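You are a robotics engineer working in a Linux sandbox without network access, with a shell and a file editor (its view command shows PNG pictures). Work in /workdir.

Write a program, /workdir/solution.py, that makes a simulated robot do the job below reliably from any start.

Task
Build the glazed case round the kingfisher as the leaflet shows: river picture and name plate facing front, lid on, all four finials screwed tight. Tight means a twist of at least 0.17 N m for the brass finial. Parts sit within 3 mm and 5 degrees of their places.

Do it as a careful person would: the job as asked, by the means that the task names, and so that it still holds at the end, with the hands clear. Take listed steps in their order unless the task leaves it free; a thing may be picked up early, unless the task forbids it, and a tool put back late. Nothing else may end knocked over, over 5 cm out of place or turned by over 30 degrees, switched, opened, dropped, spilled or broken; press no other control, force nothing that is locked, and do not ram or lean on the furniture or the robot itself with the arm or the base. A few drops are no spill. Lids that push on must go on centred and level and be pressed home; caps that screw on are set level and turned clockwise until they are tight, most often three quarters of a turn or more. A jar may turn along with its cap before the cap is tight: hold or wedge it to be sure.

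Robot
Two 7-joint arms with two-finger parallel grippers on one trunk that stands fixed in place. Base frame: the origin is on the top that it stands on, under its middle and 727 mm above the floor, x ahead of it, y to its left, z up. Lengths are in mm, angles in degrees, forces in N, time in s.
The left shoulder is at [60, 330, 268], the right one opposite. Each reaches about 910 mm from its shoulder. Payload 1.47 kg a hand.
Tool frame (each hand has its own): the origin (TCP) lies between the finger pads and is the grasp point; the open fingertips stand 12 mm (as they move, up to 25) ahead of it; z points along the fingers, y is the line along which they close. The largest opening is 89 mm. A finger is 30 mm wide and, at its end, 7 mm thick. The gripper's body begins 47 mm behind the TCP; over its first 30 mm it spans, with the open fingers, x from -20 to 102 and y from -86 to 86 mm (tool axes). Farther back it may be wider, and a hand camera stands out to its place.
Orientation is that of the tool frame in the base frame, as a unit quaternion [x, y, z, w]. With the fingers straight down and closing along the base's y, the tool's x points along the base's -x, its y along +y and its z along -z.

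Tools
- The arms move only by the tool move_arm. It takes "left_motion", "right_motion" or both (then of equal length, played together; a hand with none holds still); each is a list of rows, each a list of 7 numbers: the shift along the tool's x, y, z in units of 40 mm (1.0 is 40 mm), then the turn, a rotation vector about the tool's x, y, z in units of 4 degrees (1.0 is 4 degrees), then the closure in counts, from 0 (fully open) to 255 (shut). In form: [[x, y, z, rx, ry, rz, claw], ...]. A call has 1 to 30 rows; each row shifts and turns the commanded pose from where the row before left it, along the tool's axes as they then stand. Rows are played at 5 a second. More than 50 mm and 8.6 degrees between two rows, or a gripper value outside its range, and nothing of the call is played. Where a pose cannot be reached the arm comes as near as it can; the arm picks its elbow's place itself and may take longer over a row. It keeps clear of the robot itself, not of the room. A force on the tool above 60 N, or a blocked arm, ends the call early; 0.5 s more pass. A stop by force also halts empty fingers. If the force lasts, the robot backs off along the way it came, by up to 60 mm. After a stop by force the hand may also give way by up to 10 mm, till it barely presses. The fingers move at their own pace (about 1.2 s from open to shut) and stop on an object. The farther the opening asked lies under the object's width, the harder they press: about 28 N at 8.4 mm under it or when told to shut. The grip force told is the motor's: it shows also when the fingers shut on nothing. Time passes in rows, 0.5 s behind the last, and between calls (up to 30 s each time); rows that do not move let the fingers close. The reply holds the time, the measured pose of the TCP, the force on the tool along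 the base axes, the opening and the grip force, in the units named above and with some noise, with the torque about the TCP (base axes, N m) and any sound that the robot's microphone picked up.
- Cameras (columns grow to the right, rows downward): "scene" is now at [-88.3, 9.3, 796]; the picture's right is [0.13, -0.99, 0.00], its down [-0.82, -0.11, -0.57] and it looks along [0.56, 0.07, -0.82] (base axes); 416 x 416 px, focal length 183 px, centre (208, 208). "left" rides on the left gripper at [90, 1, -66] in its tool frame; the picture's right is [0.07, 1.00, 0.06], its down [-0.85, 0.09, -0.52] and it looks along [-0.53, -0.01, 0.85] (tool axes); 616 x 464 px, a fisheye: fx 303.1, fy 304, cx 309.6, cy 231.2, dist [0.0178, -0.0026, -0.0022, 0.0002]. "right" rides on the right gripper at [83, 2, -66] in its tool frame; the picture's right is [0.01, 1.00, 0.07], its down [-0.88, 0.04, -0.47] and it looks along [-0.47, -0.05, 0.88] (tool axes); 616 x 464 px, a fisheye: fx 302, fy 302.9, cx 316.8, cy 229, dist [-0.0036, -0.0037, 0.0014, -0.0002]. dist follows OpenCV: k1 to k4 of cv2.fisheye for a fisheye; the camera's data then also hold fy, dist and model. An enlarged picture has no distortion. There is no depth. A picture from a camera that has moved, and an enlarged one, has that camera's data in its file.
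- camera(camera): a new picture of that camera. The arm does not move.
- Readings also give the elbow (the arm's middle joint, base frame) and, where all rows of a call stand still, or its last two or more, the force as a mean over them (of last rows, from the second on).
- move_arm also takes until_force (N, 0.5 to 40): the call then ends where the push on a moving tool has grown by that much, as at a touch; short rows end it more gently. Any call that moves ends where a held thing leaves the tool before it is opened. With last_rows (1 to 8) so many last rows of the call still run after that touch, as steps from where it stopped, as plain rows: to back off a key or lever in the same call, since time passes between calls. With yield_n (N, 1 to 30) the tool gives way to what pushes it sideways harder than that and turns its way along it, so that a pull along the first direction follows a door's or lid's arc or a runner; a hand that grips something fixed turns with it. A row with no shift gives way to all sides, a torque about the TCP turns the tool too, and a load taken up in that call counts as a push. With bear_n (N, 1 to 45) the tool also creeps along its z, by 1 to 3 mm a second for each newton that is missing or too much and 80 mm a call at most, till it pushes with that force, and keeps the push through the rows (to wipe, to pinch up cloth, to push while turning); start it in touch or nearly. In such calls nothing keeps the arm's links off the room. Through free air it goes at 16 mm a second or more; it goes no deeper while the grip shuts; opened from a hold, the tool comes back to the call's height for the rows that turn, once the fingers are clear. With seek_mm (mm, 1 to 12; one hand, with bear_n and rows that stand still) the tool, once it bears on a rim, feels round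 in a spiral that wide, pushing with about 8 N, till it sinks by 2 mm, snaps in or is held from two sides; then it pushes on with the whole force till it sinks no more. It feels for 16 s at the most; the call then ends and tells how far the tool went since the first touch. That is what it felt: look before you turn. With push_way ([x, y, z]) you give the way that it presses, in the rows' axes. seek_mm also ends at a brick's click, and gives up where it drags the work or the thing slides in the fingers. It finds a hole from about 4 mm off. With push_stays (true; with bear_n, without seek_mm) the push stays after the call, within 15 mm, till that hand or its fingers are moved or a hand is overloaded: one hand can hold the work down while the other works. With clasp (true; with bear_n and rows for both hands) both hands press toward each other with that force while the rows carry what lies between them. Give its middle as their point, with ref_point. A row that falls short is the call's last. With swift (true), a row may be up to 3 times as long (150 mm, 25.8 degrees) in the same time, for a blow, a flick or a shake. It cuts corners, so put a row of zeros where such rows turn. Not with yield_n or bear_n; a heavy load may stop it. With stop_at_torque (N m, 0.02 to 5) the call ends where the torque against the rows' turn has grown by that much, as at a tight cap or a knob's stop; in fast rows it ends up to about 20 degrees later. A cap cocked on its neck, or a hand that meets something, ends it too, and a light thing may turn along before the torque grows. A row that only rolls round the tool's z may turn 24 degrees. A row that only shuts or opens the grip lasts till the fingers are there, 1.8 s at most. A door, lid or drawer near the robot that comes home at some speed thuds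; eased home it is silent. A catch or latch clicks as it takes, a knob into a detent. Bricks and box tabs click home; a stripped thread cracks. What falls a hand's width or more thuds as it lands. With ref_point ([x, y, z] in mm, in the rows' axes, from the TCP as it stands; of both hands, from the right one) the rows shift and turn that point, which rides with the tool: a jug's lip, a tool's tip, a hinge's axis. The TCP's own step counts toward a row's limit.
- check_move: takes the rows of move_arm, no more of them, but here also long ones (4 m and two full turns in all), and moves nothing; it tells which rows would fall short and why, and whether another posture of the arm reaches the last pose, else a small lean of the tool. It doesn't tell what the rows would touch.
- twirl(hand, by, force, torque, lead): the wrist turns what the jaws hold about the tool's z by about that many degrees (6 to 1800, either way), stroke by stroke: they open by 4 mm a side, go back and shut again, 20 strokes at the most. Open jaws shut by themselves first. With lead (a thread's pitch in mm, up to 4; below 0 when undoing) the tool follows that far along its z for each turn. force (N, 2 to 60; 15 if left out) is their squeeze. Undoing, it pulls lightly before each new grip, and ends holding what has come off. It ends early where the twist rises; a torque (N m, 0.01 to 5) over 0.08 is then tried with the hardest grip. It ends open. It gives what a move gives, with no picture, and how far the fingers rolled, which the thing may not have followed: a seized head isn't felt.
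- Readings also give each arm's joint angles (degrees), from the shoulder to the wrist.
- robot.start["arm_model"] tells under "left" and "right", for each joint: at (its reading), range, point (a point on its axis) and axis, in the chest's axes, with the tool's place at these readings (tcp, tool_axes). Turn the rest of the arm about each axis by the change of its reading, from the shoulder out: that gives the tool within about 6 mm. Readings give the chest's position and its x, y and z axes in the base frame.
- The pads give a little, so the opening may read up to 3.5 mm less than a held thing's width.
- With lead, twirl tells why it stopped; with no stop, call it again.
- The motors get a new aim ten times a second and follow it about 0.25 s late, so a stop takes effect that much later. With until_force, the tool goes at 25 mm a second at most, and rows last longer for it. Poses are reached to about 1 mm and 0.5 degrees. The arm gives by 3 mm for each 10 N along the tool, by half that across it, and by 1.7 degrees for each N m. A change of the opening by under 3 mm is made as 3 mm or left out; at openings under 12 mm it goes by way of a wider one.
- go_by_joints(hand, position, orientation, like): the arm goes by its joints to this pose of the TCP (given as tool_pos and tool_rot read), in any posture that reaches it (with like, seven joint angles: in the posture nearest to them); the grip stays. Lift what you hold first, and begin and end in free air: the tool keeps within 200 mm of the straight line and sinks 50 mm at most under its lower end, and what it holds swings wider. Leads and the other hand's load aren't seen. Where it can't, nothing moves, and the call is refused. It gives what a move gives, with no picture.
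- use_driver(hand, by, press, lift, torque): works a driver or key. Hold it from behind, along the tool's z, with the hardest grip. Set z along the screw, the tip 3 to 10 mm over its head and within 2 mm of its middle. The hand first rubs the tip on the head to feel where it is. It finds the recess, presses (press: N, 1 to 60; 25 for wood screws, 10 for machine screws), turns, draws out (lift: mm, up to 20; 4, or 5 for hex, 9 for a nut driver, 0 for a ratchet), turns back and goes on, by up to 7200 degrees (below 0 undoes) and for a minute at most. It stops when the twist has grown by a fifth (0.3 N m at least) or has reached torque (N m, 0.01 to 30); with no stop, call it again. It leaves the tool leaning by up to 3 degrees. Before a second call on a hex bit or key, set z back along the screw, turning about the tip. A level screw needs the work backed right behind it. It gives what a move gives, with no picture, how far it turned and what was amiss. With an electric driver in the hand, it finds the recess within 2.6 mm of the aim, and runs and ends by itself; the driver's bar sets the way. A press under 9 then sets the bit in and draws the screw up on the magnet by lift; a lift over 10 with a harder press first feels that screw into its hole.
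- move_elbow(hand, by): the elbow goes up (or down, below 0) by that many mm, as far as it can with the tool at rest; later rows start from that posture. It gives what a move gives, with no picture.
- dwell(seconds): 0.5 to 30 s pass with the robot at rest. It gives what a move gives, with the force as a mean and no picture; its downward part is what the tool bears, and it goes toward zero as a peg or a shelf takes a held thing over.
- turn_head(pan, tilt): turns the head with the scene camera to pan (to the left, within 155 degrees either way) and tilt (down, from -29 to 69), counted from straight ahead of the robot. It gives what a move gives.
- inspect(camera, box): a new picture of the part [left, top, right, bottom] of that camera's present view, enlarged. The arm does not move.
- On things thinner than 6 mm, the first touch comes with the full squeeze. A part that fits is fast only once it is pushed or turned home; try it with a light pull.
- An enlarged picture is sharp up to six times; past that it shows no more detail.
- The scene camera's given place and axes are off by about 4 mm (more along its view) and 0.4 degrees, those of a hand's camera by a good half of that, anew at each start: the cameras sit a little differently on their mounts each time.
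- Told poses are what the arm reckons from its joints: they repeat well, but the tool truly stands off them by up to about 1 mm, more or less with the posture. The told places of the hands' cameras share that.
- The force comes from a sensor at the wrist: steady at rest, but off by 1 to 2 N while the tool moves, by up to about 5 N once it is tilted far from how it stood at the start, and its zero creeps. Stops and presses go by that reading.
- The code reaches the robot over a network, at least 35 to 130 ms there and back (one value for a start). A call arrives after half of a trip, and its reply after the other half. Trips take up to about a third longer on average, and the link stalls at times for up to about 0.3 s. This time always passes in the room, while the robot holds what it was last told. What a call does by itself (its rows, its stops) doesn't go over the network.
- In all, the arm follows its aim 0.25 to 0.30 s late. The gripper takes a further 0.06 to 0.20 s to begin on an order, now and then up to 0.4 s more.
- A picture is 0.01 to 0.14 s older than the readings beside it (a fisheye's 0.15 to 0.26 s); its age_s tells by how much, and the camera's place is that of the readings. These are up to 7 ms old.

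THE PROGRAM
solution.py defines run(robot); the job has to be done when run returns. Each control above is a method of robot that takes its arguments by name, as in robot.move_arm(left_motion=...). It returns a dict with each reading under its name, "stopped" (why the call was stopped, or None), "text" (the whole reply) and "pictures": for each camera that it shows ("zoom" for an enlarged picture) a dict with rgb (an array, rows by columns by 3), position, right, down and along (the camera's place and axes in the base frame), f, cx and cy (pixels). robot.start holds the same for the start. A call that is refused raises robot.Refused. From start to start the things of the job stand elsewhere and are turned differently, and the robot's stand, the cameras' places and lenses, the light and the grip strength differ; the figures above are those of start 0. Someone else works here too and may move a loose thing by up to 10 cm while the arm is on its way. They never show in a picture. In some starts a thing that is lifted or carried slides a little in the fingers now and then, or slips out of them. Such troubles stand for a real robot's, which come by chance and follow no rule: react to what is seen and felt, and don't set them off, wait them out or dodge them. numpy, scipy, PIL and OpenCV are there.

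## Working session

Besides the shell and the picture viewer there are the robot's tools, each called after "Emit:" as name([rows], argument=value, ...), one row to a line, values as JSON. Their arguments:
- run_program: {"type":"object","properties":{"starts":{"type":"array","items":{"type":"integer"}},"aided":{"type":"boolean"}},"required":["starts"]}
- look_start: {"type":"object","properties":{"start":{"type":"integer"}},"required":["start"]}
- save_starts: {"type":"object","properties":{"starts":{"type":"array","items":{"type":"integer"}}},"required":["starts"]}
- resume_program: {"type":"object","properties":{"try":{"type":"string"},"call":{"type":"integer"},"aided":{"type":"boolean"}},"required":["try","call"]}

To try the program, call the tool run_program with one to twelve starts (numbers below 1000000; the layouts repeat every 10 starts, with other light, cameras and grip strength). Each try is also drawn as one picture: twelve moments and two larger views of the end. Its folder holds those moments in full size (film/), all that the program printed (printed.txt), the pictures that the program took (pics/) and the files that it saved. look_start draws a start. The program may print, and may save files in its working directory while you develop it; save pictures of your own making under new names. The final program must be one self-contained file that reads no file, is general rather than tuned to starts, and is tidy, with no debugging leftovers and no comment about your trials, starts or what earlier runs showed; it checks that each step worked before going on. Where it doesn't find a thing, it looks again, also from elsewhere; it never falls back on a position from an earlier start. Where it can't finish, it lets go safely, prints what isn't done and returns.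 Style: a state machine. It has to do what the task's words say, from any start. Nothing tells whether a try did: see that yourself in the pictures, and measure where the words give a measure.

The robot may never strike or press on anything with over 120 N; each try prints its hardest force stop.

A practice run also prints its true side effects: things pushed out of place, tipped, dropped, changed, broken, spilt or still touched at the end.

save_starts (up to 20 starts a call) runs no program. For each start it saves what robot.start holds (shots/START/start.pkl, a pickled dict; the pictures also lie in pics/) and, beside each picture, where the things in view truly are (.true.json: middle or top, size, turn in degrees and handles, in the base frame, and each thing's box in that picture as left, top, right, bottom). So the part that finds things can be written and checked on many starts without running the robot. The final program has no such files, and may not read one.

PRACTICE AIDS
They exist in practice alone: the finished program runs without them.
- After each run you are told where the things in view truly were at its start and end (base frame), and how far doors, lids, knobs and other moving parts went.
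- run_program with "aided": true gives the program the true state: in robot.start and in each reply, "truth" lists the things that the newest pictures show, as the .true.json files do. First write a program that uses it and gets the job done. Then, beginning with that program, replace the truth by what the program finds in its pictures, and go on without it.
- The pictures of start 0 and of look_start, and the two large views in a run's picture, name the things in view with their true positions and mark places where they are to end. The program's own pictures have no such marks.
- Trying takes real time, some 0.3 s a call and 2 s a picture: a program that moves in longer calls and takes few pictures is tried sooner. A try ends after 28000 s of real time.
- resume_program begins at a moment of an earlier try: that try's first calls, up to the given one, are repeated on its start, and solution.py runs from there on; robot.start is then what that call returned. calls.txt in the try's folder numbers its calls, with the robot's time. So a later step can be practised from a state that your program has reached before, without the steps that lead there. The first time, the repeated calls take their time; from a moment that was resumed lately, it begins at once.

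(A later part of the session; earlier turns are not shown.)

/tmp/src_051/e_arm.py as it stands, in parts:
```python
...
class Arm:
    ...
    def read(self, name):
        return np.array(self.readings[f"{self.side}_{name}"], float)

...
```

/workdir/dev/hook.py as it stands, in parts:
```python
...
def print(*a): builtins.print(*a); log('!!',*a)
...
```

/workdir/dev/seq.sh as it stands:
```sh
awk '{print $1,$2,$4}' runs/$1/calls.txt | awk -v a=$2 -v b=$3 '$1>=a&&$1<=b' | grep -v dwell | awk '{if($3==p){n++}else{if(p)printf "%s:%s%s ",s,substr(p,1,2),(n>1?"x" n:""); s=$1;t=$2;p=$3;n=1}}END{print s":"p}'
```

Emit:
run_program(starts=[182,183,185,186,187,188,189,190])

```text
start 182: the program ran to its end; ended at 2481 s after 1360 calls; force stops 0; side effects: none; picture: runs/051_start182/film.png
truly, at the start (base frame, mm): case plinth middle [535.0, -4.0, 88.0], turned 54.0 degrees; grooved pillar middle [451.0, -179.0, 64.0], turned -118.0 degrees; grooved pillar middle [418.0, -217.0, 64.0], turned 58.0 degrees; grooved pillar middle [422.0, -136.0, 64.0], turned 148.0 degrees; grooved pillar middle [386.0, -184.0, 64.0], turned 119.0 degrees; painted backdrop middle [343.0, -106.0, 66.0], turned 54.0 degrees; narrow pane middle [257.0, -222.0, 66.0], turned 54.0 degrees; narrow pane middle [317.0, -266.0, 66.0], turned 54.0 degrees; wide pane middle [264.0, -94.0, 66.0], turned 54.0 degrees; kingfisher middle [684.0, 100.0, 63.0], turned 54.0 degrees; reed tuft middle [736.0, 171.0, 53.0], turned 17.0 degrees; river pebble middle [775.0, 224.0, 20.0], turned 2.0 degrees; kingfisher name plate middle [385.0, -311.0, 19.0], turned -126.0 degrees; case lid middle [581.0, 275.0, 24.0], turned 54.0 degrees; brass finial middle [628.0, 126.0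, 14.0], turned -109.0 degrees; brass finial middle [659.0, 172.0, 14.0], turned -97.0 degrees
truly, at the end (base frame, mm): case plinth middle [533.0, -3.0, 88.0], turned 55.0 degrees; grooved pillar middle [612.0, 39.0, 95.0], turned -123.0 degrees; grooved pillar middle [442.0, -35.0, 95.0], turned 55.0 degrees; grooved pillar middle [532.0, 95.0, 95.0], turned 55.0 degrees; grooved pillar middle [522.0, -91.0, 95.0], turned -125.0 degrees; painted backdrop middle [488.0, 29.0, 97.0], turned 55.0 degrees; narrow pane middle [573.0, 67.0, 97.0], turned -35.0 degrees; narrow pane middle [482.0, -63.0, 97.0], turned -35.0 degrees; wide pane middle [567.0, -26.0, 97.0], turned 55.0 degrees; kingfisher middle [526.0, -1.0, 82.0], turned 55.0 degrees; reed tuft middle [539.0, 54.0, 75.0], turned 130.0 degrees; river pebble middle [514.0, -36.0, 42.0], turned -77.0 degrees; kingfisher name plate middle [586.0, -39.0, 42.0], turned 55.0 degrees; case lid middle [527.0, 1.0, 173.0], turned 56.0 degrees; brass finial middle [442.0, -36.0, 178.0], turned -81.0 degrees; brass finial middle [612.0, 39.0, 178.0], turned 50.0 degrees
approach: the finial is not where it was
The case is built and all four finials are tight.

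start 183: the program ran to its end; ended at 1225 s after 1757 calls; force stops 0; side effects: halcyon stone on the floor; picture: runs/051_start183/film.png
truly, at the start (base frame, mm): case plinth middle [456.0, 20.0, 88.0], turned 39.0 degrees; grooved pillar middle [342.0, -144.0, 64.0], turned -153.0 degrees; grooved pillar middle [287.0, -189.0, 64.0], turned -102.0 degrees; grooved pillar middle [322.0, -98.0, 64.0], turned -154.0 degrees; grooved pillar middle [275.0, -111.0, 64.0], turned 77.0 degrees; painted backdrop middle [239.0, -32.0, 66.0], turned 39.0 degrees; narrow pane middle [124.0, -126.0, 66.0], turned 39.0 degrees; narrow pane middle [173.0, -186.0, 66.0], turned 39.0 degrees; wide pane middle [164.0, -1.0, 66.0], turned 39.0 degrees; kingfisher middle [630.0, 87.0, 63.0], turned 39.0 degrees; reed tuft middle [701.0, 144.0, 52.0], turned -152.0 degrees; river pebble middle [752.0, 187.0, 18.0], turned 150.0 degrees; kingfisher name plate middle [230.0, -248.0, 18.0], turned -141.0 degrees; case lid middle [572.0, 286.0, 22.0], turned 39.0 degrees; brass finial middle [553.0, 151.0, 12.0], turned 114.0 degrees; brass finial middle [630.0, 176.0, 12.0], turned -147.0 degrees
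truly, at the end (base frame, mm): case plinth middle [456.0, 20.0, 88.0], turned 39.0 degrees; grooved pillar middle [342.0, -144.0, 64.0], turned -153.0 degrees; grooved pillar middle [287.0, -189.0, 64.0], turned -102.0 degrees; grooved pillar middle [322.0, -98.0, 64.0], turned -154.0 degrees; grooved pillar middle [275.0, -111.0, 64.0], turned 77.0 degrees; painted backdrop middle [239.0, -32.0, 66.0], turned 39.0 degrees; narrow pane middle [124.0, -126.0, 66.0], turned 39.0 degrees; narrow pane middle [173.0, -186.0, 66.0], turned 39.0 degrees; wide pane middle [164.0, -1.0, 66.0], turned 39.0 degrees; kingfisher middle [630.0, 87.0, 63.0], turned 39.0 degrees; reed tuft middle [674.0, 85.0, 6.0], turned -9.0 degrees; river pebble middle [794.0, 363.0, -769.0], turned 57.0 degrees; kingfisher name plate middle [498.0, -30.0, 41.0], turned 39.0 degrees; case lid middle [572.0, 286.0, 22.0], turned 39.0 degrees; brass finial middle [553.0, 151.0, 12.0], turned 114.0 degrees; brass finial middle [630.0, 176.0, 12.0], turned -147.0 degrees
carry: the part slipped out of the fingers
choose: no pebble is to be seen
choose: no pebble is to be seen
choose: no pebble is to be seen
choose: no pebble is to be seen
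choose: no pebble is to be seen
choose: no pebble is to be seen
Not done: pebble x 1, reed tuft x 1, kingfisher x 1, pillar x 4, backdrop x 1, wide pane x 1, narrow pane x 2, lid x 1, finial x 4

start 185: the program ran to its end; ended at 2745 s after 1421 calls; force stops 0; side effects: none; picture: runs/051_start185/film.png
truly, at the start (base frame, mm): case plinth middle [436.0, 48.0, 91.0], turned 46.0 degrees; grooved pillar middle [362.0, -121.0, 67.0], turned -127.0 degrees; grooved pillar middle [306.0, -137.0, 67.0], turned -112.0 degrees; grooved pillar middle [316.0, -80.0, 67.0], turned 62.0 degrees; grooved pillar middle [266.0, -110.0, 67.0], turned -71.0 degrees; painted backdrop middle [233.0, -27.0, 69.0], turned 46.0 degrees; narrow pane middle [133.0, -130.0, 69.0], turned 46.0 degrees; narrow pane middle [186.0, -182.0, 69.0], turned 46.0 degrees; wide pane middle [157.0, -5.0, 69.0], turned 46.0 degrees; kingfisher middle [597.0, 131.0, 66.0], turned 46.0 degrees; reed tuft middle [658.0, 195.0, 56.0], turned -90.0 degrees; river pebble middle [704.0, 242.0, 23.0], turned 55.0 degrees; kingfisher name plate middle [248.0, -235.0, 23.0], turned -134.0 degrees; case lid middle [519.0, 318.0, 27.0], turned 46.0 degrees; brass finial middle [544.0, 177.0, 17.0], turned -32.0 degrees; brass finial middle [563.0, 209.0, 17.0], turned 5.0 degrees
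truly, at the end (base frame, mm): case plinth middle [434.0, 51.0, 91.0], turned 46.0 degrees; grooved pillar middle [339.0, 32.0, 98.0], turned -45.0 degrees; grooved pillar middle [519.0, 79.0, 98.0], turned -44.0 degrees; grooved pillar middle [449.0, 146.0, 98.0], turned 47.0 degrees; grooved pillar middle [409.0, -35.0, 98.0], turned -44.0 degrees; painted backdrop middle [394.0, 88.0, 100.0], turned 46.0 degrees; narrow pane middle [484.0, 112.0, 100.0], turned 136.0 degrees; narrow pane middle [374.0, -1.0, 100.0], turned 136.0 degrees; wide pane middle [464.0, 22.0, 100.0], turned 46.0 degrees; kingfisher middle [427.0, 54.0, 85.0], turned 47.0 degrees; reed tuft middle [449.0, 106.0, 78.0], turned -52.0 degrees; river pebble middle [410.0, 19.0, 46.0], turned 10.0 degrees; kingfisher name plate middle [480.0, 6.0, 45.0], turned 46.0 degrees; case lid middle [428.0, 56.0, 175.0], turned 46.0 degrees; brass finial middle [339.0, 32.0, 181.0], turned 83.0 degrees; brass finial middle [408.0, -35.0, 181.0], turned -94.0 degrees
lift: the part slipped out of the fingers
recover: stopped in row 1 (left hand): the held thing left the tool; the commanded pose is now the measured one
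The case is built and all four finials are tight.

start 186: the program ran to its end; ended at 2512 s after 1378 calls; force stops 0; side effects: none; picture: runs/051_start186/film.png
truly, at the start (base frame, mm): case plinth middle [442.0, -10.0, 89.0], turned 39.0 degrees; grooved pillar middle [346.0, -169.0, 65.0], turned -145.0 degrees; grooved pillar middle [285.0, -215.0, 65.0], turned 55.0 degrees; grooved pillar middle [300.0, -129.0, 65.0], turned -116.0 degrees; grooved pillar middle [255.0, -148.0, 65.0], turned -37.0 degrees; painted backdrop middle [232.0, -61.0, 67.0], turned 39.0 degrees; narrow pane middle [120.0, -152.0, 67.0], turned 39.0 degrees; narrow pane middle [167.0, -210.0, 67.0], turned 39.0 degrees; wide pane middle [159.0, -30.0, 67.0], turned 39.0 degrees; kingfisher middle [612.0, 55.0, 64.0], turned 39.0 degrees; reed tuft middle [680.0, 111.0, 54.0], turned 41.0 degrees; river pebble middle [731.0, 152.0, 21.0], turned 66.0 degrees; kingfisher name plate middle [223.0, -270.0, 20.0], turned -141.0 degrees; case lid middle [555.0, 249.0, 25.0], turned 39.0 degrees; brass finial middle [564.0, 86.0, 15.0], turned 76.0 degrees; brass finial middle [612.0, 120.0, 15.0], turned -55.0 degrees
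truly, at the end (base frame, mm): case plinth middle [441.0, -8.0, 89.0], turned 39.0 degrees; grooved pillar middle [405.0, -89.0, 96.0], turned -52.0 degrees; grooved pillar middle [345.0, -14.0, 96.0], turned 38.0 degrees; grooved pillar middle [529.0, 9.0, 96.0], turned -49.0 degrees; grooved pillar middle [469.0, 85.0, 96.0], turned -52.0 degrees; painted backdrop middle [407.0, 35.0, 98.0], turned 39.0 degrees; narrow pane middle [498.0, 47.0, 98.0], turned 128.0 degrees; narrow pane middle [375.0, -51.0, 98.0], turned -51.0 degrees; wide pane middle [466.0, -40.0, 98.0], turned 38.0 degrees; kingfisher middle [434.0, -4.0, 82.0], turned 38.0 degrees; reed tuft middle [463.0, 45.0, 76.0], turned 152.0 degrees; river pebble middle [413.0, -36.0, 43.0], turned -9.0 degrees; kingfisher name plate middle [481.0, -58.0, 43.0], turned 39.0 degrees; case lid middle [436.0, -2.0, 173.0], turned 38.0 degrees; brass finial middle [344.0, -14.0, 179.0], turned 28.0 degrees; brass finial middle [405.0, -89.0, 179.0], turned -34.0 degrees
approach: the finial is not where it was
The case is built and all four finials are tight.

start 187: the program ran to its end; ended at 2398 s after 1194 calls; force stops 0; side effects: none; picture: runs/051_start187/film.png
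truly, at the start (base frame, mm): case plinth middle [445.0, 30.0, 90.0], turned 44.0 degrees; grooved pillar middle [356.0, -125.0, 67.0], turned -136.0 degrees; grooved pillar middle [331.0, -162.0, 67.0], turned 99.0 degrees; grooved pillar middle [310.0, -99.0, 67.0], turned -125.0 degrees; grooved pillar middle [271.0, -124.0, 67.0], turned 16.0 degrees; painted backdrop middle [241.0, -40.0, 68.0], turned 44.0 degrees; narrow pane middle [138.0, -140.0, 68.0], turned 44.0 degrees; narrow pane middle [189.0, -193.0, 68.0], turned 44.0 degrees; wide pane middle [165.0, -16.0, 68.0], turned 44.0 degrees; kingfisher middle [608.0, 108.0, 65.0], turned 44.0 degrees; reed tuft middle [671.0, 170.0, 55.0], turned 32.0 degrees; river pebble middle [718.0, 215.0, 23.0], turned 31.0 degrees; kingfisher name plate middle [250.0, -248.0, 22.0], turned -136.0 degrees; case lid middle [535.0, 296.0, 26.0], turned 44.0 degrees; brass finial middle [559.0, 162.0, 17.0], turned 159.0 degrees; brass finial middle [602.0, 188.0, 17.0], turned -10.0 degrees
truly, at the end (base frame, mm): case plinth middle [444.0, 31.0, 90.0], turned 44.0 degrees; grooved pillar middle [416.0, -53.0, 97.0], turned -136.0 degrees; grooved pillar middle [349.0, 15.0, 97.0], turned 135.0 degrees; grooved pillar middle [529.0, 57.0, 97.0], turned -44.0 degrees; grooved pillar middle [461.0, 126.0, 97.0], turned 45.0 degrees; painted backdrop middle [405.0, 70.0, 99.0], turned 45.0 degrees; narrow pane middle [495.0, 91.0, 99.0], turned -46.0 degrees; narrow pane middle [383.0, -19.0, 99.0], turned -46.0 degrees; wide pane middle [473.0, 2.0, 99.0], turned 44.0 degrees; kingfisher middle [437.0, 34.0, 84.0], turned 44.0 degrees; reed tuft middle [460.0, 86.0, 77.0], turned -169.0 degrees; river pebble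 middle [419.0, 0.0, 45.0], turned -134.0 degrees; kingfisher name plate middle [488.0, -15.0, 44.0], turned 44.0 degrees; case lid middle [440.0, 36.0, 175.0], turned 44.0 degrees; brass finial middle [461.0, 126.0, 180.0], turned 146.0 degrees; brass finial middle [529.0, 57.0, 180.0], turned -5.0 degrees
The case is built and all four finials are tight.

start 188: the program ran to its end; ended at 2307 s after 1173 calls; force stops 0; side effects: none; picture: runs/051_start188/film.png
truly, at the start (base frame, mm): case plinth middle [466.0, 7.0, 87.0], turned 48.0 degrees; grooved pillar middle [386.0, -151.0, 64.0], turned -132.0 degrees; grooved pillar middle [335.0, -218.0, 64.0], turned -47.0 degrees; grooved pillar middle [342.0, -111.0, 64.0], turned -132.0 degrees; grooved pillar middle [301.0, -179.0, 64.0], turned -87.0 degrees; painted backdrop middle [266.0, -73.0, 66.0], turned 48.0 degrees; narrow pane middle [170.0, -178.0, 66.0], turned 48.0 degrees; narrow pane middle [224.0, -228.0, 66.0], turned 48.0 degrees; wide pane middle [190.0, -53.0, 66.0], turned 48.0 degrees; kingfisher middle [623.0, 95.0, 63.0], turned 42.0 degrees; reed tuft middle [683.0, 159.0, 53.0], turned 3.0 degrees; river pebble middle [726.0, 207.0, 20.0], turned -99.0 degrees; kingfisher name plate middle [287.0, -280.0, 20.0], turned -132.0 degrees; case lid middle [540.0, 277.0, 24.0], turned 48.0 degrees; brass finial middle [569.0, 120.0, 14.0], turned 23.0 degrees; brass finial middle [601.0, 190.0, 14.0], turned -118.0 degrees
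truly, at the end (base frame, mm): case plinth middle [465.0, 8.0, 87.0], turned 47.0 degrees; grooved pillar middle [548.0, 38.0, 94.0], turned -42.0 degrees; grooved pillar middle [441.0, -77.0, 94.0], turned 47.0 degrees; grooved pillar middle [478.0, 103.0, 94.0], turned -133.0 degrees; grooved pillar middle [370.0, -12.0, 94.0], turned -43.0 degrees; painted backdrop middle [425.0, 46.0, 96.0], turned 47.0 degrees; narrow pane middle [513.0, 71.0, 96.0], turned -43.0 degrees; narrow pane middle [406.0, -45.0, 96.0], turned -43.0 degrees; wide pane middle [495.0, -20.0, 96.0], turned 47.0 degrees; kingfisher middle [458.0, 11.0, 81.0], turned 49.0 degrees; reed tuft middle [478.0, 63.0, 75.0], turned 165.0 degrees; river pebble middle [441.0, -23.0, 42.0], turned 104.0 degrees; kingfisher name plate middle [512.0, -35.0, 42.0], turned 47.0 degrees; case lid middle [460.0, 12.0, 171.0], turned 47.0 degrees; brass finial middle [371.0, -12.0, 177.0], turned 125.0 degrees; brass finial middle [478.0, 103.0, 177.0], turned 20.0 degrees
The case is built and all four finials are tight.

start 189: the program ran to its end; ended at 3066 s after 2197 calls; force stops 0; side effects: none; picture: runs/051_start189/film.png
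truly, at the start (base frame, mm): case plinth middle [538.0, 124.0, 87.0], turned 76.0 degrees; grooved pillar middle [540.0, -74.0, 63.0], turned -115.0 degrees; grooved pillar middle [527.0, -143.0, 63.0], turned -13.0 degrees; grooved pillar middle [498.0, -53.0, 63.0], turned -87.0 degrees; grooved pillar middle [471.0, -99.0, 63.0], turned -39.0 degrees; painted backdrop middle [324.0, -63.0, 65.0], turned 76.0 degrees; narrow pane middle [366.0, -184.0, 65.0], turned 76.0 degrees; narrow pane middle [438.0, -202.0, 65.0], turned 76.0 degrees; wide pane middle [400.0, -44.0, 65.0], turned 76.0 degrees; kingfisher middle [635.0, 277.0, 62.0], turned 76.0 degrees; reed tuft middle [656.0, 363.0, 51.0], turned 155.0 degrees; river pebble middle [671.0, 426.0, 19.0], turned -143.0 degrees; kingfisher name plate middle [519.0, -216.0, 18.0], turned -104.0 degrees; case lid middle [473.0, 398.0, 22.0], turned 76.0 degrees; brass finial middle [578.0, 266.0, 13.0], turned -52.0 degrees; brass finial middle [573.0, 337.0, 13.0], turned 76.0 degrees
truly, at the end (base frame, mm): case plinth middle [535.0, 126.0, 87.0], turned 77.0 degrees; grooved pillar middle [593.0, 194.0, 93.0], turned -103.0 degrees; grooved pillar middle [462.0, 62.0, 93.0], turned 77.0 degrees; grooved pillar middle [557.0, 39.0, 93.0], turned -13.0 degrees; grooved pillar middle [499.0, 216.0, 93.0], turned -12.0 degrees; painted backdrop middle [481.0, 139.0, 95.0], turned 76.0 degrees; narrow pane middle [547.0, 205.0, 95.0], turned 166.0 degrees; narrow pane middle [510.0, 50.0, 95.0], turned 166.0 degrees; wide pane middle [576.0, 116.0, 95.0], turned 77.0 degrees; kingfisher middle [528.0, 125.0, 80.0], turned 79.0 degrees; reed tuft middle [519.0, 181.0, 74.0], turned -26.0 degrees; river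 pebble middle [530.0, 87.0, 41.0], turned 171.0 degrees; kingfisher name plate middle [598.0, 111.0, 40.0], turned 77.0 degrees; case lid middle [528.0, 127.0, 171.0], turned 77.0 degrees; brass finial middle [462.0, 62.0, 177.0], turned -34.0 degrees; brass finial middle [556.0, 40.0, 177.0], turned 54.0 degrees
lift: stopped in row 6 (right hand): the held thing left the tool; the commanded pose is now the measured one
pick: the part slipped out of the fingers
lay_aside: stopped in row 1 (left hand): the held thing left the tool; the commanded pose is now the measured one
lift: the part slipped out of the fingers
insert: stopped in row 1 (right hand): the held thing left the tool; the commanded pose is now the measured one
lift: the part slipped out of the fingers
The case is built and all four finials are tight.

start 190: the program ran to its end; ended at 2171 s after 1130 calls; force stops 0; side effects: none; picture: runs/051_start190/film.png
truly, at the start (base frame, mm): case plinth middle [525.0, 31.0, 88.0], turned 58.0 degrees; grooved pillar middle [460.0, -137.0, 64.0], turned -18.0 degrees; grooved pillar middle [451.0, -173.0, 64.0], turned 106.0 degrees; grooved pillar middle [407.0, -124.0, 64.0], turned 135.0 degrees; grooved pillar middle [390.0, -159.0, 64.0], turned -119.0 degrees; painted backdrop middle [261.0, -78.0, 66.0], turned 58.0 degrees; narrow pane middle [263.0, -206.0, 66.0], turned 58.0 degrees; narrow pane middle [326.0, -246.0, 66.0], turned 58.0 degrees; wide pane middle [340.0, -84.0, 66.0], turned 58.0 degrees; kingfisher middle [666.0, 146.0, 63.0], turned 58.0 degrees; reed tuft middle [713.0, 221.0, 53.0], turned 19.0 degrees; river pebble middle [748.0, 276.0, 20.0], turned -65.0 degrees; kingfisher name plate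 middle [398.0, -286.0, 19.0], turned -122.0 degrees; case lid middle [551.0, 313.0, 24.0], turned 58.0 degrees; brass finial middle [596.0, 193.0, 14.0], turned 88.0 degrees; brass finial middle [631.0, 232.0, 14.0], turned -64.0 degrees
truly, at the end (base frame, mm): case plinth middle [521.0, 35.0, 88.0], turned 60.0 degrees; grooved pillar middle [516.0, -55.0, 95.0], turned -30.0 degrees; grooved pillar middle [434.0, -6.0, 95.0], turned 150.0 degrees; grooved pillar middle [597.0, 82.0, 95.0], turned 150.0 degrees; grooved pillar middle [514.0, 131.0, 95.0], turned -120.0 degrees; painted backdrop middle [474.0, 63.0, 97.0], turned 60.0 degrees; narrow pane middle [556.0, 107.0, 97.0], turned 149.0 degrees; narrow pane middle [475.0, -30.0, 97.0], turned -31.0 degrees; wide pane middle [557.0, 13.0, 97.0], turned 59.0 degrees; kingfisher middle [514.0, 36.0, 82.0], turned 61.0 degrees; reed tuft middle [523.0, 93.0, 75.0], turned 61.0 degrees; river pebble middle [505.0, -2.0, 42.0], turned -138.0 degrees; kingfisher name plate middle [577.0, 1.0, 42.0], turned 59.0 degrees; case lid middle [515.0, 37.0, 173.0], turned 59.0 degrees; brass finial middle [517.0, -55.0, 179.0], turned 14.0 degrees; brass finial middle [597.0, 82.0, 178.0], turned -129.0 degrees
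The case is built and all four finials are tight.
```

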